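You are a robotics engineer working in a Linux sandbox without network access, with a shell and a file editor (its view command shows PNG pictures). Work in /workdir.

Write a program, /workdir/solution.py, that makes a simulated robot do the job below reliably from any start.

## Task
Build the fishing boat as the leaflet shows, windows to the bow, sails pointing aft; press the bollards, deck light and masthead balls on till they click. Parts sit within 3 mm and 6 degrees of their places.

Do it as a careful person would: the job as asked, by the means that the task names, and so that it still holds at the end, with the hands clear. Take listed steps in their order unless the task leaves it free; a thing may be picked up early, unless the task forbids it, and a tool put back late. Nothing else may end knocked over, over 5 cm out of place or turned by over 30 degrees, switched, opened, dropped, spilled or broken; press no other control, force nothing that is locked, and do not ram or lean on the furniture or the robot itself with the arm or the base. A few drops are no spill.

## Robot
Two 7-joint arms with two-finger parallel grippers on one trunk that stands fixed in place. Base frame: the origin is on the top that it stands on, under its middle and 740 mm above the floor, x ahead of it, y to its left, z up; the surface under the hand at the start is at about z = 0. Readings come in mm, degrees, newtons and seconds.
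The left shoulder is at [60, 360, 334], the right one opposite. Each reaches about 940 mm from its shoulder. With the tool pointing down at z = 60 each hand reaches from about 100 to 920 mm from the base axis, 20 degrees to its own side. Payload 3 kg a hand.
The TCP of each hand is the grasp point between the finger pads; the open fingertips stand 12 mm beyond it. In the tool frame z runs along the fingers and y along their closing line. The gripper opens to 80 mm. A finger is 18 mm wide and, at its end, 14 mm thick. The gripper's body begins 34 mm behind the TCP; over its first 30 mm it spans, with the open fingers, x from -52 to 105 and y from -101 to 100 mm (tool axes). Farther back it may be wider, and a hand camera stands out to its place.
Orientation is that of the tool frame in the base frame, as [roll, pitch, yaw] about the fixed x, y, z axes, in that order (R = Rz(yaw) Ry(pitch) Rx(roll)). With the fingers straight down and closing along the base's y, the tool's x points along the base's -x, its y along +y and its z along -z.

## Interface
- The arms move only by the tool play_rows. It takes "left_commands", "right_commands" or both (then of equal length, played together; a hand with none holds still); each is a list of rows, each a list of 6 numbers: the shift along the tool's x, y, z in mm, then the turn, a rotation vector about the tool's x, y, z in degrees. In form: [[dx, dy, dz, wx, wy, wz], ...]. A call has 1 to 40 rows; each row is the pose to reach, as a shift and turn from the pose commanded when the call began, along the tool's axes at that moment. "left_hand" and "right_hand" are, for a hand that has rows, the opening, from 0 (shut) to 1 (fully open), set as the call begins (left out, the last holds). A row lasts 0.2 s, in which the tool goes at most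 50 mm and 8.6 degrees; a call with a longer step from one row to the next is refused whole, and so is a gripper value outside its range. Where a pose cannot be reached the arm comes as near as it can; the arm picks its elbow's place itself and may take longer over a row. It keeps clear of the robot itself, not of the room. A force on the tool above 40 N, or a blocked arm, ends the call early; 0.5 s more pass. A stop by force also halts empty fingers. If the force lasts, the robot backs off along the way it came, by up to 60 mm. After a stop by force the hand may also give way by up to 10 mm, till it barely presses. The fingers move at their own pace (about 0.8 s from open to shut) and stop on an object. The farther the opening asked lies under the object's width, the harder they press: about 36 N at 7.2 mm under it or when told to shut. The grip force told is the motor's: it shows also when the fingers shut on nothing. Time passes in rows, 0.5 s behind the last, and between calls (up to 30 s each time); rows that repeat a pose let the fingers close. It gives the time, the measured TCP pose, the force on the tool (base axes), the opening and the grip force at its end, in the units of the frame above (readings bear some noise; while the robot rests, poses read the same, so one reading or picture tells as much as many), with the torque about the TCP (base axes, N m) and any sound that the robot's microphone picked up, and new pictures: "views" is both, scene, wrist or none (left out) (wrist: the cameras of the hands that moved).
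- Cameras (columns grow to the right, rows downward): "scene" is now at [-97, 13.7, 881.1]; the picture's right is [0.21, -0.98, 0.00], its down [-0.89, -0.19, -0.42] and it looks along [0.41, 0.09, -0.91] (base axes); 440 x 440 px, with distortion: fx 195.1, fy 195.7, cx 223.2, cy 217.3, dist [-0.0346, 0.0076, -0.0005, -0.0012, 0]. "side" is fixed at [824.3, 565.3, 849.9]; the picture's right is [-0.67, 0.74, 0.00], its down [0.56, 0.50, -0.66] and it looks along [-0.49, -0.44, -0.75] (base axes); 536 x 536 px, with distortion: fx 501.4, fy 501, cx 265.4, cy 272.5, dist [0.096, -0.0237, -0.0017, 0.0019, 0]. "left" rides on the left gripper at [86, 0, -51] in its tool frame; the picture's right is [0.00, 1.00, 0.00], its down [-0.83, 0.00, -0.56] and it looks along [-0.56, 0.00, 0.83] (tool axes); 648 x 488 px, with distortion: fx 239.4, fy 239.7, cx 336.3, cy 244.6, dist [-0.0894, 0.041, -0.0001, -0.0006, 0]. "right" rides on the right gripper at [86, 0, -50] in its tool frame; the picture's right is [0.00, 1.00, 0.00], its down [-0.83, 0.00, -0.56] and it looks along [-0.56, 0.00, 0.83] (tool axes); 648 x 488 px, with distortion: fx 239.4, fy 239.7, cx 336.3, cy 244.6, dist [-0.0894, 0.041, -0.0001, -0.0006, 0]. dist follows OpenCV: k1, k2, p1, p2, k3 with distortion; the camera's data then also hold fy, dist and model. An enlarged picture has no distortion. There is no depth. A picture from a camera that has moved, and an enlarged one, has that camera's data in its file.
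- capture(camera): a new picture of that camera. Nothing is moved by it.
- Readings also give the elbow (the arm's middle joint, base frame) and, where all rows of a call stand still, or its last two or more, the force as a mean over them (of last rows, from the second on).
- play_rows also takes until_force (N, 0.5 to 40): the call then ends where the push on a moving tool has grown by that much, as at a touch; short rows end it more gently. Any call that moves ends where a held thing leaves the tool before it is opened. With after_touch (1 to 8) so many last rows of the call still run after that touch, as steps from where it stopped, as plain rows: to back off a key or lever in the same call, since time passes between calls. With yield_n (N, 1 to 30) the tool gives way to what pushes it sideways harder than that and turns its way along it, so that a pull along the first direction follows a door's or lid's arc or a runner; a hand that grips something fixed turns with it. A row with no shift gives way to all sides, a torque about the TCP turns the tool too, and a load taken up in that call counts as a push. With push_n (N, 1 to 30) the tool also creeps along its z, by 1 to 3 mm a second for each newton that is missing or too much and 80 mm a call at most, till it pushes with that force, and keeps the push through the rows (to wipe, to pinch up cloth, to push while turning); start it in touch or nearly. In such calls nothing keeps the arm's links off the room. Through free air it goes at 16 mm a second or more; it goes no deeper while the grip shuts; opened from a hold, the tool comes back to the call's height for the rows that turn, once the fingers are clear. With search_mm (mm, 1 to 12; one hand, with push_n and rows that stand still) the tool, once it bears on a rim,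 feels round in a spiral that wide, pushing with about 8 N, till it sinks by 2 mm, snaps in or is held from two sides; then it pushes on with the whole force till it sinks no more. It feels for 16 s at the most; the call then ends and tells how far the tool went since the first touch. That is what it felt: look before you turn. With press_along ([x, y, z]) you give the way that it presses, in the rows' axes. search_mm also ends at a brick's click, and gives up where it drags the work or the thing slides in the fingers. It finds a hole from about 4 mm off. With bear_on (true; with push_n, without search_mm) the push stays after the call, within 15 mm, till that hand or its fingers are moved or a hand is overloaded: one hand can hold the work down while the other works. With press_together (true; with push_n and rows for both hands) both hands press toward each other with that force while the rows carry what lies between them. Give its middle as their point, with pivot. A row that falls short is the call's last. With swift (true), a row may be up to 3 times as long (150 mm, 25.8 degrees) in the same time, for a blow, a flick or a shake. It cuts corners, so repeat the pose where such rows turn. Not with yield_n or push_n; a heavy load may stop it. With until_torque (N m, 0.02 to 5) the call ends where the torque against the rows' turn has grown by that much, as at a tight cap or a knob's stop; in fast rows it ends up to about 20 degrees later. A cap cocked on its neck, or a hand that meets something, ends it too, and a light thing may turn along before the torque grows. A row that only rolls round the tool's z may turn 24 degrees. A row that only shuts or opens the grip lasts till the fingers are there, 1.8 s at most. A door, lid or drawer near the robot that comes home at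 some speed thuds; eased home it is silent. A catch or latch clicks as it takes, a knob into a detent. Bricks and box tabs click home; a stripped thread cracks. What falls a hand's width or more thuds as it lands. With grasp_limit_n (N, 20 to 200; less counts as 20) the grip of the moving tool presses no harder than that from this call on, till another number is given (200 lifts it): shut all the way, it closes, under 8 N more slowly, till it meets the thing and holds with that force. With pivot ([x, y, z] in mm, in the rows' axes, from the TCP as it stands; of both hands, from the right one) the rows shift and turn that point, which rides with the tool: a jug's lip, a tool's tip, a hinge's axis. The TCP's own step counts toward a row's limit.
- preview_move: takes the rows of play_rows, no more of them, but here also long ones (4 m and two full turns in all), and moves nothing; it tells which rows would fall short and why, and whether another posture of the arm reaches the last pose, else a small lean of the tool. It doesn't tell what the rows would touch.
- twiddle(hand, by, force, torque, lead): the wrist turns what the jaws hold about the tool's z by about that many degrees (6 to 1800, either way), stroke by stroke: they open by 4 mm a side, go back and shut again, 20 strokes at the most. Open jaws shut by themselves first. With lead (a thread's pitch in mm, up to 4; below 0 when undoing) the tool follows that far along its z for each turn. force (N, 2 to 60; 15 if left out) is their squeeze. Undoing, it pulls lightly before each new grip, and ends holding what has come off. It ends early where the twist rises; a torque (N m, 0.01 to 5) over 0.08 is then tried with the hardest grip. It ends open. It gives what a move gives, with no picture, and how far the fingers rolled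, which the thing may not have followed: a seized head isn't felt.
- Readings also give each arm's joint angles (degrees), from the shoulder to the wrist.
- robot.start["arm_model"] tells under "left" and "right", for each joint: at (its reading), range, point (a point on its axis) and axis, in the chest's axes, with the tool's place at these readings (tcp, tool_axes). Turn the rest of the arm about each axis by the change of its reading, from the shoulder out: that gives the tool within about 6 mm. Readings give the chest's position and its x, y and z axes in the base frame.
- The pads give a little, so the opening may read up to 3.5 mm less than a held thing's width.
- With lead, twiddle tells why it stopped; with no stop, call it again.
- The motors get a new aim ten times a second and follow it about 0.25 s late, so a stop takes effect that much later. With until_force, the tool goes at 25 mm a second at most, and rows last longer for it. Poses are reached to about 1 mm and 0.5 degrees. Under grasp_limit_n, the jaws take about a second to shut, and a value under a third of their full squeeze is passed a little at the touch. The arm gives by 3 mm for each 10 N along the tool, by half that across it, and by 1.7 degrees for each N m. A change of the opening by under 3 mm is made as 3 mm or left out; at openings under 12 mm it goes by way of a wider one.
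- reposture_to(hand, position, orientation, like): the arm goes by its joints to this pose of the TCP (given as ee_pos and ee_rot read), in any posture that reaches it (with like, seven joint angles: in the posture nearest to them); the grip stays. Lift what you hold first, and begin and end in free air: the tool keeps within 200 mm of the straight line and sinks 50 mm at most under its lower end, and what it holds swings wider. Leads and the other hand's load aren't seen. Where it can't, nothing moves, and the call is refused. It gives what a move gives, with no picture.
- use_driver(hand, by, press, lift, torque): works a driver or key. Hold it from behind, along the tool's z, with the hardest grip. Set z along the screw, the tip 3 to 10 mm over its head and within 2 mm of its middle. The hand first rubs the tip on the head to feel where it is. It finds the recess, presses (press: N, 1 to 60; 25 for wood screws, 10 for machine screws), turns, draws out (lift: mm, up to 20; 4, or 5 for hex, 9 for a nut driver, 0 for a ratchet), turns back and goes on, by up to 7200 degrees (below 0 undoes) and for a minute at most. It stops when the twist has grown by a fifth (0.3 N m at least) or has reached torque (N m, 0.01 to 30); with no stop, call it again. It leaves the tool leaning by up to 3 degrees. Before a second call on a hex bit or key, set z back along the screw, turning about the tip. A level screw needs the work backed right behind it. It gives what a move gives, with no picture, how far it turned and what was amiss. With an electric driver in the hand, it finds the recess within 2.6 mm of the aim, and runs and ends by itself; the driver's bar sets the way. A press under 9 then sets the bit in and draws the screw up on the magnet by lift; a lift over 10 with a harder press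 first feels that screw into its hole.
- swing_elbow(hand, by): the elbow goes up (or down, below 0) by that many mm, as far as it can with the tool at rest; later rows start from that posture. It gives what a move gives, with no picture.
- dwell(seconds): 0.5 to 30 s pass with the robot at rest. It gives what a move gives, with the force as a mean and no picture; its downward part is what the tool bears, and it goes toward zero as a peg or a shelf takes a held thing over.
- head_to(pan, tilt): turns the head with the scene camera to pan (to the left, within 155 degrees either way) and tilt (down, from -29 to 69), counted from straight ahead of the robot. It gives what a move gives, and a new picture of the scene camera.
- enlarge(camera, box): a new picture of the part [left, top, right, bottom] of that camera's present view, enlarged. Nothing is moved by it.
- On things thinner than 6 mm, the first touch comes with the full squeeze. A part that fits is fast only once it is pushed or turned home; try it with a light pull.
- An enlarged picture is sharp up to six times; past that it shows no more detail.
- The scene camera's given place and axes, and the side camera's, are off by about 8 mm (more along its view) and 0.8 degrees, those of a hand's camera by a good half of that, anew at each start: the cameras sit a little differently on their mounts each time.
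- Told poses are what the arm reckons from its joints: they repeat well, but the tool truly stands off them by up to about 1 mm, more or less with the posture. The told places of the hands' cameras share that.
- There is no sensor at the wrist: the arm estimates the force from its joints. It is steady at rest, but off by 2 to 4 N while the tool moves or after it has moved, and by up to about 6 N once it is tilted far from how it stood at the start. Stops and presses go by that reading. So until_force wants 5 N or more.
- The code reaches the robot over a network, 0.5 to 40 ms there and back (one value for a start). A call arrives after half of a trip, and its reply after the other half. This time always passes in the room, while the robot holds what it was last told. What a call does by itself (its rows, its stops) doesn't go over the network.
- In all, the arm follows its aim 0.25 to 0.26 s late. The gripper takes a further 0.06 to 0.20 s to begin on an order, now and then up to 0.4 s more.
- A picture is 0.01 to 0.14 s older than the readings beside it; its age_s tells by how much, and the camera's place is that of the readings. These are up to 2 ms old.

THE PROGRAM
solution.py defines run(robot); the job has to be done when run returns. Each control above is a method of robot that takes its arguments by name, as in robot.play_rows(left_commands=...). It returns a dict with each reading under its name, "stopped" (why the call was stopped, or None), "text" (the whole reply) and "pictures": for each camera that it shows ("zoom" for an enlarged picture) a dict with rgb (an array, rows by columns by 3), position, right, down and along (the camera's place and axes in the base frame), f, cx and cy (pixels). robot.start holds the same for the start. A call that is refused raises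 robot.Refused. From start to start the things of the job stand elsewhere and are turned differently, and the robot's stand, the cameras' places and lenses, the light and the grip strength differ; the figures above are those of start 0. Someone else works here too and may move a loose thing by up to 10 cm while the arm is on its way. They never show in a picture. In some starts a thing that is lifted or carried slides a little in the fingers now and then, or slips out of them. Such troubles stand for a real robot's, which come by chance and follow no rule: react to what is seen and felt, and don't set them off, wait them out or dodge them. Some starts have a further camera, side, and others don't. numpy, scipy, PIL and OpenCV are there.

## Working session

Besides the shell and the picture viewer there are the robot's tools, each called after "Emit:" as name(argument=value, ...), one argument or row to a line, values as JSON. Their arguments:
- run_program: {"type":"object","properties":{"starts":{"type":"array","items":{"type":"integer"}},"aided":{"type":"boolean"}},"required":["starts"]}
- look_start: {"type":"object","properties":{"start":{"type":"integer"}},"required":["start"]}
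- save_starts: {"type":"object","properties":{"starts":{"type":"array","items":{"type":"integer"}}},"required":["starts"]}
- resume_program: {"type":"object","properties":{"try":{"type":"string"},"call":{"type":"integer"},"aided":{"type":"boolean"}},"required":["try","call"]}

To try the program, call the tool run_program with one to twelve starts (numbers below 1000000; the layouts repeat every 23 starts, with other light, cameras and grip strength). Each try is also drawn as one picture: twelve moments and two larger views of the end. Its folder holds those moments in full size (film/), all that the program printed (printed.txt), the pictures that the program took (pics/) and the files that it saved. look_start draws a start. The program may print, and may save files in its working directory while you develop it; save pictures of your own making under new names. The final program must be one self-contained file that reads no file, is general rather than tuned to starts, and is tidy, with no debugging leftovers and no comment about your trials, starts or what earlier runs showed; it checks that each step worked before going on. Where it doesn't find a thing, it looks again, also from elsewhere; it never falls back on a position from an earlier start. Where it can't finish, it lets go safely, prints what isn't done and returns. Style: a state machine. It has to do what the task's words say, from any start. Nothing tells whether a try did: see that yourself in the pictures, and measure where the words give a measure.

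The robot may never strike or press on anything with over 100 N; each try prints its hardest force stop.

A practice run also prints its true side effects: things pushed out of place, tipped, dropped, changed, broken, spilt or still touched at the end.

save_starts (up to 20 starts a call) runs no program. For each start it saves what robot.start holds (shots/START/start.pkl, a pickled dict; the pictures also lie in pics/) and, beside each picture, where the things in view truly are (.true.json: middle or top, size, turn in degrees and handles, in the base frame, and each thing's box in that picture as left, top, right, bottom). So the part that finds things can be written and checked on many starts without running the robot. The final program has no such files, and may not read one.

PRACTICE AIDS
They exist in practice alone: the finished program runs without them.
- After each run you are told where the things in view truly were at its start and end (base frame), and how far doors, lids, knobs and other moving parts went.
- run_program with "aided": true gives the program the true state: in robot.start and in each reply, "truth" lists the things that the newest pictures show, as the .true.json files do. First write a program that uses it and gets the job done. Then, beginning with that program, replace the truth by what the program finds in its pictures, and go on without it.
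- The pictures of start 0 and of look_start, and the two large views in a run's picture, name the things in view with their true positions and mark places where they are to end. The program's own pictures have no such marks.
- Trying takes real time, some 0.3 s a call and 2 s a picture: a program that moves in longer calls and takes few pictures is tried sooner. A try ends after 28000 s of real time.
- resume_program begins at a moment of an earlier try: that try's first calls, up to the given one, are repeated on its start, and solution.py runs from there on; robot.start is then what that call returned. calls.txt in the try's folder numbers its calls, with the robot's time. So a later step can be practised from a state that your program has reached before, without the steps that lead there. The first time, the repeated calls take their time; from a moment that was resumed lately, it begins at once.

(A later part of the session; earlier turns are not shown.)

View /workdir/v/a.png

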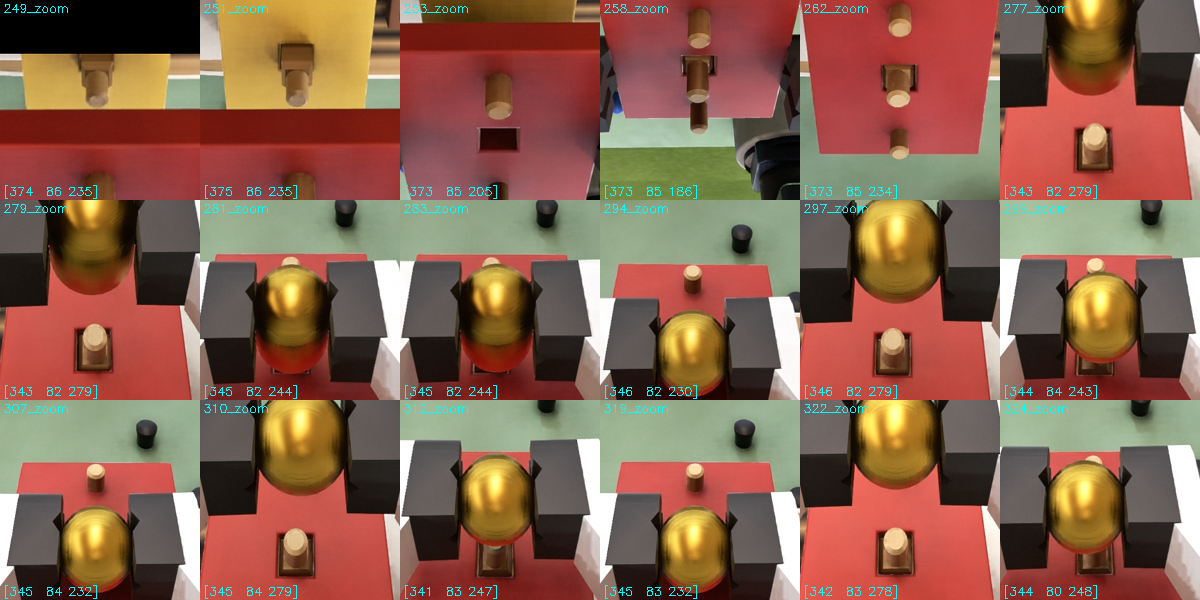

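```bash
cd /workdir && python3 build.py && cmp solution.py bak/solution_050.py && echo same && sed -n 1,420p src/i_scout.py
```

```text
same

# ---------------------------------------------------------------- finding things

ON_TABLE = (3, 3, 0, 0, 0, 4)       # how freely a fit may move a thing that rests on the table
SPOT_HEIGHT = 12.0                  # how high over its floor the middle of an unknown part is taken to be
RAKE = 1.4                          # about how many degrees a mast leans aft under its sail


@dataclass
class Sighting:
    """A pose found in a picture, with how well the colours (cover) and the edges (share) agree."""

    kind: Kind
    pose: np.ndarray
    cover: float
    share: float

    @property
    def score(self):
        return self.cover + self.share

    @property
    def credible(self):
        return self.cover > 0.4 and self.share > 0.3 and self.score > 0.95


def settle(view, kind, matches, tries=3):
    """Fits the edges for the best few colour matches that differ in their turn; the best Sighting."""
    sightings, taken = [], []
    for cover, pose in matches:
        if cover < max(0.25, matches[0][0] - 0.2) or len(taken) == tries:
            break
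        if all(np.linalg.norm(spin_of(inverse(other) @ pose)) > 25 for other in taken):
            taken.append(pose)
            upright_round = not kind.period and lean_of(pose) % 180 < 1
            spread = np.multiply(ON_TABLE, [1, 1, 1, 1, 1, not upright_round])
            pose, share = refine([view], kind.shape, pose, spread, about=kind.shape.middle)
            sightings.append(Sighting(kind, pose, cover, share))
    return max(sightings, key=lambda sighting: sighting.score, default=Sighting(kind, matches[0][1], 0.0, 0.0))


def ringed(view, sighting):
    """How much of what the picture shows close round a sighting is bare table."""
    shape, middle = sighting.kind.shape, carry(sighting.pose, sighting.kind.shape.middle)
    rim = view.ground(view.project(carry(sighting.pose, shape.corners)), middle[2]) - middle
    ways = circle(1, 0, count=48)
    ring = middle + ways * ((rim @ ways.T).max(0)[:, None] + 3)
    ring = ring[view.shows(ring, view.screens, 3)]
    return (view.sample(view.mask("table"), ring).sum() + 1) / (len(ring) + 2)


def coverage(views, kind, pose):
    """How much of what the pictures would show of a part in that pose has its colours."""
    points, coloured = carry(pose, kind.shape.surface(2.5)), []
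    for view in views:
        coloured += list(view.sample(view.mask(*kind.colours), points[view.shows(points, view.screens, 0.5)]))
    return sum(coloured) / (len(coloured) + 5)


def facing(views, kind, pose):
    """Above 0 where the pictures show a part's tokens as in that pose, below 0 where they show plain wall there."""
    vote = 0.0
    for view, (middle, normal) in itertools.product(views, kind.tokens):
        points = carry(pose, middle + np.cross(normal, grid(*[(-1.3, 1.3)] * 3)))
        frontal = max(unit(view.eye - points[0]) @ pose[:3, :3] @ normal - 0.08, 0)
        walled = view.sample(view.mask(kind.colours[0], *kind.shaded), points)
        vote += frontal * np.mean(view.shows(points, view.screens, 1) * (1 - 2 * walled))
    return vote


def leaning(view, kind, pose):
    """How a part stands in the play of its socket, or of what carries it; it stands about at that pose."""
    turns = grid(span(2, 1), span(2, 1), span(4 * kind.swivels, 2))
    shifts = grid(span(2.5, 0.5), span(2.5, 0.5), [0.0])
    away = np.hypot(np.linalg.norm(turns * [1, 1, 0.4], axis=1)[:, None], np.linalg.norm(shifts, axis=1))
    poses = [pose @ frame(rotation=spin(turn)) for turn in turns]
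    return search(view, kind.shape, poses, shifts, 1 / (1 + 0.03 * away))


def either_way(view, sighting, lying):
    """Fits a small round part by its edges alone, and both ways round if it lies; the better Sighting."""
    shape, middle = sighting.kind.shape, carry(sighting.pose, sighting.kind.shape.middle)
    found = []
    for yaws in (span(87, 6), span(87, 6) + 180) if lying else ([0],):
        poses = [frame(middle, yaw) @ frame(-middle) @ sighting.pose for yaw in yaws]
        pose = search(view, shape, poses, grid(span(6, 0.4), span(6, 0.4), [0.0]))
        pose, share = refine([view], shape, pose, (3, 3, 0, 0, 0, 4 * lying), (5, 3, 2, 2), shape.middle)
        found.append(Sighting(sighting.kind, pose, sighting.cover, share))
    return max(found, key=lambda way: way.share * edge_count(view, shape, way.pose) ** 0.25)


def bore_up(view, kind, pose):
    """Whether the picture shows a dark bore where a part that stands upright in that pose would show its dome."""
    if ON_DOME not in kind.ways or "black" in kind.colours or lean_of(pose) > 45:
        return False
    dome = carry(pose, np.concatenate([circle(k, kind.shape.high[2] - 1, count=8 * k) for k in range(1, 5)]))
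    return np.mean(view.sample(view.mask("black"), dome) & view.shows(dome, view.screens, 2)) > 0.03


def propped(view, sighting, floor):
    """Fits a part that may lean on something, given a Sighting of it as if it lay flat on the floor."""
    kind, shape = sighting.kind, sighting.kind.shape
    pixel, poses, found = view.project(carry(sighting.pose, shape.middle)), [], []
    for turn in grid(span(36, 12), span(36, 12), span(24, 12)):
        turned = frame(rotation=spin(turn) @ sighting.pose[:3, :3]) @ frame(-shape.middle)
        poses.append(shifted(turned, view.ground(pixel, floor - carry(turned, shape.corners)[:, 2].min())))
    matches = sweep(view, shape, kind.colours, poses, 8)[:20]
    for cover, pose in matches + [(cover, way) for cover, pose in matches if kind.tokens for way in kind.flipped(pose)]:
        pose, share = refine([view], shape, pose, (4, 4, 3, 8, 8, 8), (16, 11, 8, 5, 3, 2, 2), shape.middle)
        if carry(pose, shape.corners)[:, 2].min() > floor - 5 and not bore_up(view, kind, pose):
            found.append(Sighting(kind, pose, cover, share))
    return max(found, key=lambda way: way.score, default=sighting)


def examine(view, kind, point, reach, rests, floor=0.0, tumbled=False):
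    """The best Sighting of a part that lies on that floor in one of the rests, its middle seen about at the point."""
    best, pixel, sightings = None, view.project(point), []
    blends = floor > 0 and "wood" in kind.colours       # on the boat or the rack, only its main colour stands out
    for rest, period in rests:
        at = [*view.ground(pixel, floor + carry(rest, kind.shape.middle)[2])[:2], floor]
        poses = [frame(at, yaw) @ rest for yaw in np.arange(0, period or 1, 6 if kind.shape.radius < 55 else 3)]
        matches = sweep(view, kind.shape, kind.colours[:1] if blends else kind.colours, poses, reach)
        sighting = settle(view, kind, [(cover * (1 + blends), pose) for cover, pose in matches], 4)
        if not kind.period and kind.shape.radius < 20 and sighting.cover > 0.4:
            sighting = either_way(view, sighting, period > 0)
            sighting.share *= not (tumbled and bore_up(view, kind, sighting.pose))
        sightings.append(sighting)
        if best is None or sighting.score > best.score + 0.12:
            best = sighting
        if best.score > 1.7:
            break
    for sighting in sorted(sightings, key=lambda flat: -flat.cover) if tumbled else ():
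        if best.share < 0.6 and sighting.cover > max(0.55, best.cover - 0.2):
            sighting = propped(view, sighting, floor)
            best = sighting if sighting.share > max(0.55, best.share + 0.15) else best
    return best


class Scout:
    """Keeps the world up to date from the cameras' pictures."""

    def __init__(self, robot, world):
        self.robot, self.world = robot, world
        self.axes = np.arange(-100.0, 900, 10), np.arange(-850.0, 850, 10)
        self.cells = grid(*self.axes, [0.0])
        self.seen = np.zeros(len(self.cells), bool)     # cells of the table that a camera has had in free view
        self.bare = np.zeros(len(self.cells), bool)     # those that showed the table's own colour
        self.searched = np.zeros(len(self.cells), bool)     # those that a hand's camera has seen from near by
        self.strangers = []                             # spots that were looked at closely and are no part
        self.tumbled = set()                            # the kinds of parts that may lie any way up
        self.lost = set()                               # the steps whose parts have gone missing
        self.head_correction = np.eye(4)

    def balanced(self, view, green=TABLE_GREEN):
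        """Balances a wide picture by the table in it."""
        some = self.cells[::7][self.world.on_table(self.cells[::7], 80)]
        some = some[view.shows(some, self.world.screens(), 10)]
        return view.balance(np.median(view.sample(view.rgb, some), 0) if len(some) > 25 else green)

    def head_view(self, picture):
        view = View(picture, self.head_correction)
        view.robot = [self.world.beads(arm) for arm in self.world.arms]
        return self.balanced(view)

    def head_zoom(self):
        """The table as the head sees it, enlarged."""
        whole = View(self.robot.start["pictures"]["scene"])
        (near, right), (far, left) = self.world.table
        pixels = whole.project(grid([near + 100, far], [right - 40, left + 40], [0.0]))
        size = whole.size * min(1, np.max(np.ptp(pixels, axis=0) / whole.size))
        corner = np.clip((pixels.min(0) + pixels.max(0) - size) / 2, 0, whole.size - size)
        box = np.r_[corner, corner + size].round().astype(int).tolist()
        return self.head_view(self.robot.enlarge(camera="scene", box=box)["pictures"]["zoom"])

    def measure_table(self, view, reach):
        """Moves the table's far, left and right edges to where its colour ends, if that shows in the picture."""
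        table, screens = self.world.table, self.world.screens()
        for corner, axis in ((1, 0), (1, 1), (0, 1)):
            across = table[corner, axis] + (2 * corner - 1) * span(reach, 2)
            along = np.arange(table[0, 1 - axis] + 100, table[1, 1 - axis] - 30, 15)
            points = grid(along, across, [0.0])[:, [1 - axis, axis, 2]].reshape(len(along), -1, 3)
            green = view.sample(view.mask("table"), points) & view.frames(points, 3)
            green = ndimage.binary_opening(green, np.ones((1, 10)))
            last = len(across) - 1 - green[:, ::-1].argmax(1)
            lines = np.flatnonzero(last < len(across) - 5)
            lines = lines[view.shows(points[lines, last[lines] + 4], screens, 6)]
            ends = across[last[lines]]
            alike = np.abs(ends[:, None] - ends) < 7
            if len(ends) and alike.sum(1).max() >= 7:
                table[corner, axis] = np.median(ends[alike[alike.sum(1).argmax()]])

    def find_furniture(self, view):
        """Finds the hull, the leaflet and the rack anywhere on the table; tells whether all three were there."""
        world = self.world
        middle = np.r_[world.table.mean(0), 0]
        for thing, yaws in ((world.hull, span(177, 6)), (world.leaflet, span(40, 4)), (world.rack, span(177, 6))):
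            known = [other for other in (world.hull, world.leaflet) if other.pose is not None and other is not thing]
            view.screens = [(other.shape, other.pose) for other in known + world.fixtures]
            at, allowed = middle, None if thing is world.leaflet else world.on_table
            for reach in (500, 40):
                poses = [frame(at, yaw) for yaw in yaws]
                matches = sweep(view, thing.shape, thing.kind.colours, poses, reach, allowed)
                at = matches[0][1][:3, 3]
            cover, pose = matches[0]
            pose = search(view, thing.shape, [pose @ frame(yaw=yaw) for yaw in span(5, 1)],
                          grid(span(16, 2), span(16, 2), [0.0]))
            sighting = settle(view, thing.kind, [(cover, pose), *matches])
            if not sighting.credible:
                return False
            thing.put(sighting.pose)
            thing.evidence = 0.0
        world.rack.put(max((world.rack.pose @ frame(yaw=yaw) for yaw in (0, 180)), key=self.rack_likeness(view)))
        return True

    def rack_likeness(self, view):
        """A measure of how well the rack, with what it holds, agrees with the picture in a given pose."""
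        riders = self.world.riders(self.world.rack)

        def likeness(pose):
            on_rack = [np.eye(4), *(rider.local for rider in riders[1:])]
            return fit([(view, rider.shape) for rider in riders],
                       lambda x: [inverse(view.pose) @ pose @ nudge(x) @ local for local in on_rack],
                       (3, 3, 1e-3, 1e-3, 1e-3, 2), (3, 2))[1]

        return likeness

    def realign(self, view, hull):
        """Takes the hull's pose as a hand's camera has measured it, and corrects the head's findings by that."""
        error = (hull[:3, 3] - self.world.hull.pose[:3, 3]) * [1, 1, 0]
        view.pose = shifted(view.pose, error)
        self.head_correction = inverse(view.told) @ view.pose
        self.world.hull.put(hull)
        self.world.table += error[:2]
        for thing in (self.world.rack, self.world.leaflet):
            thing.put(shifted(thing.pose, error))

    def track(self, view, thing):
        """Measures one of the large things anew. None: too little of it is in view; else whether it was there."""
        things, shape = self.world.laden(thing)
        view.screens = self.world.screens(things)
        points = carry(thing.pose, Sight(view, shape, inverse(view.pose) @ thing.pose).points)
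        if len(points) < 100 or np.linalg.eigvalsh(np.cov(points[:, :2].T))[0] < 18 ** 2:
            return None
        before = refine([view], shape, thing.pose, (0.5, 0.5, 0, 0, 0, 0.2), (2, 2))[1]
        reach, yaws = (14, span(2, 1)) if thing.evidence else (22, span(16, 1))
        shifts, turned = grid(span(reach, 2), span(reach, 2), [0.0]), [thing.pose @ frame(yaw=yaw) for yaw in yaws]
        pose = search(view, shape, turned, shifts, nearness(shifts, 0.14 / reach))
        pose, share = refine([view], shape, pose, ON_TABLE, (4, 3, 2))
        evidence = share * len(points)
        seen = view.project(carry(pose @ inverse(thing.pose), points)) - view.project(points)
        moved = share > max(0.45, before + 0.1) and (before < 0.4 or np.abs(seen).max(1).mean() > 2.5)
        if moved and (evidence > 0.8 * thing.evidence or (share > 0.65 and evidence > 250)):
            thing.put(pose)
            thing.evidence = evidence
        thing.evidence = max(thing.evidence, before * len(points))
        return max(share, before) > 0.3

    def note_bare(self, view):
        """Notes which cells the picture shows bare; returns those that it shows from well above."""
        rays = self.cells - view.eye
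        shown = np.flatnonzero(np.linalg.norm(rays[:, :2], axis=1) < -1.2 * rays[:, 2])
        shown = shown[view.shows(self.cells[shown], self.world.screens(self.world.clutter), 6)]
        self.seen[shown] = True
        self.bare[shown] |= view.sample(view.mask("table"), self.cells[shown])
        return shown

    def next_target(self, hints):
        """The point of the table that is most worth a look, or None once all of it has been searched.

        hints: (point, how far round it a missing part may well be).
        """
        world = self.world
        left = np.flatnonzero(~self.searched & world.on_table(self.cells, 20) & (self.cells[:, 0] > 0))
        laden = [*world.riders(world.hull), *world.riders(world.rack)] if self.missing() else []
        left = left[~screened(4000 * UP, self.cells[left], world.screens(laden), 8)]
        if not len(left):
            return None
        worth = np.zeros(len(self.cells))
        for point, reach in hints:
            away = np.linalg.norm(self.cells[left] - point * [1, 1, 0], axis=1)
            worth[left] += reach ** -2 / (1 + (away / reach) ** 4)
        worth *= np.where(self.bare, 1, 5)
        worth = ndimage.gaussian_filter(worth.reshape(len(self.axes[0]), -1), 7).ravel()
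        target = self.cells[left[worth[left].argmax()]]
        self.searched |= np.linalg.norm(self.cells - target, axis=1) < 45
        return target

    def start_over(self):
        """Forgets where it has looked."""
        self.searched[:] = False
        self.strangers = []

    def map_clutter(self):
        """Takes what covers the table and is nothing known for an obstacle, and trusts the rest to be free."""
        world = self.world
        covered = np.flatnonzero(self.seen & ~self.bare & world.on_table(self.cells, 15))
        covered = covered[~screened(4000 * UP, self.cells[covered], world.screens(world.clutter), 22)]
        image = np.isin(np.arange(len(self.cells)), covered).reshape(len(self.axes[0]), -1)
        labels, count = ndimage.label(ndimage.binary_opening(image, np.ones((3, 3))))
        world.clutter = []
        for label in range(1, count + 1):
            points = (self.cells[labels.ravel() == label, None, :2] + grid([-8, 8], [-8, 8])).reshape(-1, 2)
            outline = cv2.convexHull(points.astype(np.float32))[:, 0]
            world.clutter.append(fixture([prism(outline, 0, min(110.0, 1.5 * np.ptp(points, axis=0).max()))]))
        world.unknown = 0.0

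    def loose(self, hand=None):
        """The parts that are not on the rack, on the boat or in that hand."""
        return [part for part in self.world.parts.values()
                if part.parent is None and (hand is None or part is not hand.load)]

    def missing(self):
        """The steps whose parts have been lost and not found again."""
        return [step for step in STEPS if step in self.lost and self.world.parts[step].pose is None]

    def forget_moved(self, view, hand):
        """Forgets the place of a loose part where the picture shows the bare table instead."""
        for part in self.loose(hand):
            if part.pose is not None and np.linalg.norm(part.pose[:3, 3] - view.eye) < 450:
                points = carry(part.pose, (part.shape.corners + part.shape.middle) / 2)
                shown = view.shows(points, self.world.screens([part]), 3)
                if shown.mean() > 0.7 and view.sample(view.mask("table"), points[shown]).mean() > 0.8:
                    part.local = None

    def patches(self, view, foreign, floor, counts):
        """A halved picture's patches of a part's size, of the floor's points that count: (point, radius)."""
        where = np.argwhere(foreign)
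        points = view.ground(2.0 * where[:, ::-1], floor + SPOT_HEIGHT * bool(floor))
        rays = points - view.eye
        asked = np.linalg.norm(rays[:, :2], axis=1) < -1.6 * rays[:, 2]
        asked[asked] = counts(points[asked])
        asked[asked] = view.shows(points[asked], self.world.screens(), 3.5)
        foreign[tuple(where.T)] = asked
        labels, count = ndimage.label(ndimage.binary_dilation(foreign))
        found = []
        for label in range(1, count + 1):
            pixels = 2.0 * np.argwhere(foreign & (labels == label))[:, ::-1]
            points = view.ground(pixels, floor + SPOT_HEIGHT)
            point = (points.min(0) + points.max(0)) / 2
            pixel = 2 * (point - view.eye) @ view.pose[:3, 2] / view.focal[0]
            breadth = pixel + 4 * np.sqrt(abs(np.linalg.eigvalsh(np.cov(points[:, :2].T, bias=True))[0]))
            radius = np.linalg.norm(points - point, axis=1).max()
            if len(points) * pixel ** 2 > 45 and breadth > 7 and radius < 95 and view.within(pixels, 6).all():
                found.append((point, radius))
        return sorted(found, key=lambda spot: -spot[1])

    def spots(self, view):
        """What may be a part: on the table, anything unknown; on the boat and the rack, a lost part's colour."""
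        world = self.world
        found = self.patches(view, ~view.mask("table")[::2, ::2], 0.0, lambda points: world.on_table(points, 8))
        for step, (thing, floor) in itertools.product(self.missing(), world.floors()):
            coloured = ndimage.binary_opening(view.mask(step.kind.colours[0]), np.ones((4, 4)))[::2, ::2]
            found += self.patches(view, coloured, floor, lambda points, under=thing: screened(
                4000 * UP, points - (SPOT_HEIGHT + 4) * UP, [(under.shape, under.pose)], -2))
        return found

    def rests(self, kind):
        """The ways in which a loose part of that kind may lie."""
        return kind.rests if kind in self.tumbled else kind.usual_rests

    def lookalikes(self, kind, pose):
        """The other poses with that outline that a part may have: the other way up only if it has tumbled."""
        return [way for way in kind.flipped(pose) if kind in self.tumbled or way[:3, 2] @ pose[:3, 2] > 0]

    def faced(self, views, part, pose):
        """The pose or its lookalike, as the part's tokens say; in doubt, the way that it was known to stand."""
        def vote(way):
            alike = np.zeros(3) if part.pose is None else np.sum(way[:3, :3] * part.pose[:3, :3], 0).round()
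            return facing(views, part.kind, way) + 0.05 * (alike[2] + alike[0] * (part.kind.period == 360))

        return max([pose, *self.lookalikes(part.kind, pose)], key=vote)

    def plainly_faced(self, views, part):
        """Whether the part's tokens, if it has any, rule out that it stands another way round."""
        kind = part.kind
        rivals = [facing(views, kind, way) for way in self.lookalikes(kind, part.pose) if kind.tokens]
        return facing(views, kind, part.pose) > max(rivals, default=-np.inf) + 0.3

    def identify(self, hand, point, radius):
        """Looks closely at a spot, and notes the part that lies there; tells whether there was one."""
        view, floor = hand.look(point, 1.1 * radius + 12), round(point[2] - SPOT_HEIGHT)
        view.screens = self.world.screens([*self.loose(hand), *self.world.clutter])
        around = point + grid(span(radius + 2, 1), span(radius + 2, 1), [0.0])
        around = around[view.shows(around, self.world.screens(self.world.clutter))]
        kinds = [step.kind for step in self.missing()] if floor else [part.kind for part in self.loose(hand)]
        sightings = [examine(view, kind, point, 6 + max(0.4 * kind.shape.radius, radius - 0.7 * kind.shape.radius),
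                             self.rests(kind), floor, kind in self.tumbled)
                     for kind in dict.fromkeys(kinds) if view.sample(view.mask(kind.colours[0]), around).sum() > 25]
        best = max(sightings, key=lambda sighting: sighting.score, default=None)
        if best is None or not best.credible or (best.share < 0.45 if floor else ringed(view, best) < 0.6):
            return False
        if best.kind is MAST and best.share < 0.6:      # one long edge will match almost anything
            return False

        def doubt(part):
            """It is the part known to lie there, else a missing one, else the nearest, which has been moved."""
            return 12 if part.pose is None else gap(part.pose, best.pose)

        part = min((part for part in self.loose(hand) if part.kind is best.kind), key=doubt)
        if doubt(part) < 140:
            part.put(self.faced([view], part, best.pose))
        return doubt(part) < 140

    def look_at_pegs(self, hand, wide):
        """Looks whether a lost part has dropped on to its peg on the rack or on the boat."""
        world = self.world
        for step in self.missing():
            part, homes = world.parts[step], [(world.seat(step), world.hull)]
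            for home, parent in homes + ([(world.rack.pose @ frame(step.racked), world.rack)] if step.racked else []):
                top = carry(home, [part.shape.high * UP])
                if part.pose is None and np.linalg.norm(top - wide.eye) < 450 and wide.shows(top, margin=15)[0]:
                    part.put(home, parent)
                    sighting = self.measure_fitted([self.close_view(hand, part, 30)], step, home)
                    if sighting.cover < 0.25 or sighting.share < 0.5:
                        part.local = part.parent = None

    def wide(self, hand):
        view = self.balanced(hand.look(), hand.green)
        hand.green = view.green
        return view
```

```bash
cd /workdir && cat > dev/opt.py <<'E'
OPT['drops']=[['winch drum','port bollard','starboard bollard','orange fish load','teal fish load','deckhouse','smokestack'],['wheelhouse','cabin roof','deck light','red side lamp','green side lamp','fore mast'],['aft mast','mast collar','orange sail','white sail','fore masthead ball','aft masthead ball']]
OPT['lift']=0.65
OPT['seed']=23
E
python3 build.py dev/tail.py dev/opt.py; rm -rf runs/043_*/pics runs/044_*/pics; sed -n 420,520p src/i_scout.py; sed -n '/def measure_seat/,$p' src/i_scout.py
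```

```text
        return view

    def scan(self, hand, view=None):
        """Takes in what a hand's camera shows; tells whether the hull and the rack still stand where they stood."""
        world = self.world
        view = view or self.wide(hand)
        steady = [self.track(view, thing) for thing in (world.hull, world.rack, world.leaflet)]
        if False in steady[:2]:
            return False
        self.measure_table(view, 40)
        self.forget_moved(view, hand)
        self.look_at_pegs(hand, view)
        tried = list(self.strangers)
        spots = self.spots(view)
        while spots:
            point, radius = spots.pop(0)
            if all(np.linalg.norm(point - other) + abs(radius - size) > 8 + size / 4 for other, size in tried):
                tried.append((point, radius))
                if not self.identify(hand, point, radius):
                    self.strangers.append((point, radius))
                elif radius > 20:
                    spots = self.spots(view)
        shown = self.note_bare(view)
        self.searched[shown] |= self.bare[shown]
        return True

    def close_view(self, hand, part, margin=8.0):
        """An enlarged picture of a part, with everything else as screens."""
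        view = hand.look(carry(part.pose, part.shape.corners), margin)
        view.screens = self.world.screens([part, *self.world.clutter])
        return view

    def find_again(self, hand, part):
        """Measures a part from close by; returns the view, or None, forgetting its place, if it isn't there."""
        view = self.close_view(hand, part, 16)
        if part.parent is None:
            lowest = carry(part.pose, part.shape.corners)[:, 2].min()
            rests = sorted(self.rests(part.kind), key=lambda rest: rest[0][2, :3] @ part.pose[2, :3] < 0.7)
            floor = min([0.0, *(top for _, top in self.world.floors())], key=lambda top: abs(top - lowest))
            sighting = examine(view, part.kind, carry(part.pose, part.shape.middle), 12, rests, floor,
                               part.kind in self.tumbled)
            pose, found = self.faced([view], part, sighting.pose), sighting.credible
        else:
            yaws = span(24 if part.kind.period else 0, 3)
            pose = search(view, part.shape, [part.pose @ frame(yaw=yaw) for yaw in yaws],
                          grid(span(4, 0.5), span(4, 0.5), [0.0]), 1 / (1 + 0.01 * np.sqrt(np.abs(yaws))[:, None]))
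            pose, share = refine([view], part.shape, pose, (1, 1, 0.3, 1, 1, 3 if part.kind.period else 0))
            found = share > 0.35
        if not found:
            part.local = part.parent = None
            return None
        part.put(pose, part.parent)
        return view

    @staticmethod
    def triangulate(views, part, pose):
        """A part's pose, height included, from views at several distances; None if the last shows it gone."""
        turn = 3 if part.kind.period or lean_of(pose) > 45 else 0
        lean = 0.05 if part.parent is None else 1.0
        pose, _ = refine(views, part.shape, pose, (1.5, 1.5, 1, lean, lean, turn), (8, 5, 3, 2, 2), part.shape.middle)
        hidden = edge_count(views[-1], part.shape, pose) < 30
        share = refine(views[-1:], part.shape, pose, (0.7, 0.7, 0.7, 0, 0, 0), (8, 4, 2))[1]
        return pose if hidden or share > 0.25 else None

    def measure_grip(self, hand, pressed=False):
        """Looks at the held part, since it may have sagged or swung between the pads, or been pressed up.

        A small part that has slid towards the camera looks much as if it had sagged, which is far likelier.
        """
        view, part = self.close_view(hand, hand.load), hand.load
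        shape, before = part.shape, part.pose
        pads = view.tool @ PAD_MIDDLE
        level = unit(np.cross(pads[:3, 1], UP))
        pads[:3, :3] = np.c_[level, pads[:3, 1], np.cross(level, pads[:3, 1])]
        size, lever = min(shape.radius / 40, 1) ** 2, max(0.4, shape.radius / 45)
        swings, twists = span(20 * size, 1 / lever), span(15 * part.kind.swivels, 1.5)
        slides = grid(span(8 * size, 0.5), [0], span(5, 0.5) + (4.5 if pressed else -3))
        turns = np.r_[lever * swings / size, 0.3 * twists]
        odds = 1 / (1 + 0.04 * np.hypot(np.hypot(slides[:, 0] / size, 0.5 * slides[:, 2]), turns[:, None]))
        poses = [*(pads @ frame(rotation=spin([0, swing, 0])) @ inverse(pads) @ before for swing in swings),
                 *(before @ frame(yaw=twist) for twist in twists)]
        spread = (0.4 * size, 0.5, 0.4, 0.5 * size, size, 2 if part.kind.swivels else 0.5 if part.kind.period else 0.01)
        guesses = [before, search(view, shape, poses, slides @ pads[:3, :3].T, odds)]
        if size == 1:
            top, moved_top = (carry(pose, shape.corners)[:, 2].max() for pose in guesses)
            sags = np.outer(np.arange(-2, top - pads[2, 3] + 5), -UP)
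            poses = [shifted(guesses[1], sag + (top - moved_top) * UP) for sag in sags]
            guesses.append(search(view, shape, poses, np.zeros((1, 3)), nearness(sags, 0.008)[:, None]))
        needed = 0.0
        for pose, widths in zip(guesses, ((4, 3, 2), (6, 4, 3, 2), (4, 3, 2))):
            x, share = fit([(view, shape)], lambda y: [inverse(view.pose) @ pads @ nudge(y) @ inverse(pads) @ pose],
                           spread, widths)
            if share >= needed:
                hand.grip, needed = inverse(pads @ nudge(x) @ inverse(pads) @ pose) @ view.tool, max(share + 0.08, 0.4)
        hand.stand(view.tool)

    def measure_seat(self, hand, step, wide):
        """The pose in which the held part will sit, from the hull or from the part that is to carry it."""
        world = self.world
        view = hand.look(carry(world.hull.pose, np.add(step.seat, step.slide * UP)), 0.6 * step.kind.shape.radius + 20)
        things, boat = world.laden(world.hull)
    def measure_seat(self, hand, step, wide):
        """The pose in which the held part will sit, from the hull or from the part that is to carry it."""
        world = self.world
        view = hand.look(carry(world.hull.pose, np.add(step.seat, step.slide * UP)), 0.6 * step.kind.shape.radius + 20)
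        things, boat = world.laden(world.hull)
        wide.screens = view.screens = world.screens(things)
        hull, _ = refine([wide], boat, world.hull.pose, (2, 2, 1, 0.1, 0.1, 1), (3, 2, 2), step.seat)
        shifts = grid(span(5, 0.5), span(5, 0.5), [0.0])
        hull = search(view, boat, [hull], shifts, nearness(shifts, 0.05))
        view.screens = world.screens([world.hull])
        world.hull.put(refine([view], HULL.shape, hull, (0.3, 0.3, 0, 0, 0, 0), (4, 3, 2))[0])
        if step.on:
            carrier = world.parts[step.on]
            carrier.local = frame(step.on.seat, yaw_of(carrier.local))
            if step.kind is BALL:
                self.measure_lean(view, step.on)
            self.measure_carrier([wide, view], carrier)
        return world.seat(step)

    def measure_carrier(self, views, carrier):
        """Finds how the roof is turned in the play of its post, or how a mast leans in that of its socket."""
        views = [copy.copy(view) for view in views]
        for view in views:
            view.screens = self.world.screens([carrier])
        pose, spread = carrier.pose, (0.2, 0.2, 0.1, 0.7, 0.7, 0)
        if carrier.kind.period:
            turned, spread = [pose @ frame(yaw=yaw) for yaw in span(12, 1)], (0.5, 0.5, 0.3, 0.1, 0.1, 2)
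            pose = search(views[-1], carrier.shape, turned, grid(span(1.2, 0.4), span(1.2, 0.4), [0.0]))
        carrier.put(refine(views, carrier.shape, pose, spread, (10, 7, 5, 3, 2, 2))[0], self.world.hull)

    def measure_lean(self, view, mast):
        """Finds how far its sail's weight has pulled a mast aft, in the play of the socket."""
        world, rigging = self.world, next(step for step in STEPS if step.on is mast and step.racked)
        bottom, canvas = rigging.seat[2] - mast.seat[2], world.parts[rigging]
        shape = rigged_mast_shape(bottom, bottom + canvas.shape.high[2])
        view.screens = world.screens([world.parts[mast], canvas])
        leans = grid(span(2.25, 0.75), span(2.25, 0.75), [0.0])
        poses = [world.hull.pose @ frame(mast.seat, rotation=spin(lean - [0, RAKE, 0])) for lean in leans]
        pose = search(view, shape, poses, grid(span(0.8, 0.4), span(0.8, 0.4), [0.0]), nearness(leans, 0.04)[:, None])
        pose, _ = refine([view], shape, pose, (0.3, 0.3, 0.1, 0.5, 0.5, 0), (5, 3, 2))
        world.parts[mast].put(pose, world.hull)
        canvas.put(pose @ frame(bottom * UP, yaw_of(canvas.local)), world.hull)

    def measure_fitted(self, views, step, seat):
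        """Fits a part to the pictures: in that seat, unless it clearly stands proud, turned or tipped."""
        part, kind, shape = self.world.parts[step], step.kind, step.kind.shape
        seat = aligned(kind, seat, part.pose)
        yaws, heights = span(180 if kind.period == 360 else 0, 3), np.arange(0, min(step.slide, 25) + 2, 0.5)
        odds = 1 / (1 + np.hypot(0.01 * heights, np.minimum(0.004 * np.abs(yaws), 0.05)[:, None]))
        turned = [seat @ frame(yaw=yaw) @ frame(rotation=spin([0, -RAKE * kind.swivels, 0])) for yaw in yaws]
        poses = [search(views[-1], shape, turned, np.zeros((1, 3)), odds[:, :1]) if kind.swivels else seat,
                 search(views[-1], shape, turned, np.outer(heights, UP), odds)]
        if step.racked or step.on:
            poses = [leaning(views[-1], kind, pose) for pose in poses]
        for axis in () if kind.pegged else circle(1, 0, count=4):
            tipped = [frame(rotation=spin(axis * lean)) for lean in range(7, 21, 2)]
            tipped = [seat @ shifted(pose, -carry(pose, shape.corners)[:, 2].min() * UP) for pose in tipped]
            poses.append(search(views[-1], shape, tipped, np.outer(span(4, 0.5), seat[:3, :3] @ np.cross(axis, UP))))
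        sightings = []
        for pose in [part.pose] * (len(views) - 1) + poses:
            pose, _ = refine(views, shape, pose, (0.4, 0.4, 0.5, 0.4, 0.4, 2 if kind.period else 0))
            shares = [refine([view], shape, pose, (0.4, 0.4, 0.2, 0, 0, 0), (4, 2))[1] for view in views]
            shown = [edge_count(view, shape, pose) + 1e-3 for view in views]
            sightings.append(Sighting(kind, pose, coverage(views, kind, pose), np.average(shares, weights=shown)))
        best = sightings[np.argmax([sighting.score + 0.15 * (k < len(views)) for k, sighting in enumerate(sightings)])]
        part.put(self.faced(views, part, best.pose), part.parent)
        return best


def calibrate(hand, hull, hull_views, finger_views):
    """Finds how the hand's camera truly sits, from pictures of the hull and of the open fingers.

    Returns the hull's pose, or None if the pictures don't agree.
    """
    seen = []
    for view in hull_views:
        pose = search(view, HULL.shape, [hull @ frame(yaw=yaw) for yaw in span(3, 1)],
                      grid(span(36, 2), span(36, 2), span(12, 6)))
        seen.append(inverse(view.pose) @ refine([view], HULL.shape, pose, (5, 5, 5, 1, 1, 2))[0])
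    start = hull_views[0].pose @ seen[0]
    start = frame(start[:3, 3] * [1, 1, 0], yaw_of(start))
    hull_pairs = [(view, HULL.shape) for view in hull_views]
    finger_pairs = [(view, FINGER) for view in finger_views for _ in range(2)]

    def hulls(x):
        return [inverse(view.told @ nudge(x)) @ start @ nudge(x[6:]) for view in hull_views]

    def fingers(x):
        return [inverse(hand.mount @ nudge(x)) @ frame(x[12:15]) @ pose
                for pose in finger_poses(80 + x[15])] * len(finger_views)

    def misses(x, tips=()):
        corners = HULL.shape.corners[::25]
        return np.concatenate([x / spread,
                               *((carry(a, corners) - carry(b, corners)).ravel() for a, b in zip(hulls(x), seen)),
                               *(300 * (unit(finger[:3, 3]) - unit(tip)) for finger, tip in zip(fingers(x), tips))])

    spread = np.array([6, 6, 6, 1, 1, 1, 10, 10, 0.7, 0.1, 0.1, 3, 0.35, 0.35, 0.35, 0.4])
    x = least_squares(misses, np.zeros(len(spread)), loss="soft_l1").x
    tips = []
    for (view, _), finger in zip(finger_pairs, fingers(x)):
        view.robot = []
        shifts = grid(span(10, 0.4), span(10, 0.4), [0.0]) @ view.pose[:3, :3].T
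        tips.append(carry(inverse(view.pose), search(view, FINGER, [view.pose @ finger], shifts)[:3, 3]))
    x = least_squares(misses, x, loss="soft_l1", args=(tips,)).x
    x, _ = fit(hull_pairs + finger_pairs, lambda y: hulls(y) + fingers(y), spread, (6, 5, 4, 3, 2, 2), x)
    checks = [*zip(hull_pairs, hulls(x)), *zip(finger_pairs, fingers(x))]
    shares = [fit([pair], lambda _, pose=pose: [pose], [1.0], (2,))[1] for pair, pose in checks]
    if min(min(shares[:len(hull_pairs)]), np.median(shares[len(hull_pairs):])) < 0.4:
        return None
    hand.correction, hand.mount = nudge(x), frame(-x[12:15]) @ hand.mount
    pose = start @ nudge(x[6:])
    return frame(pose[:3, 3] * [1, 1, 0], yaw_of(pose))
```

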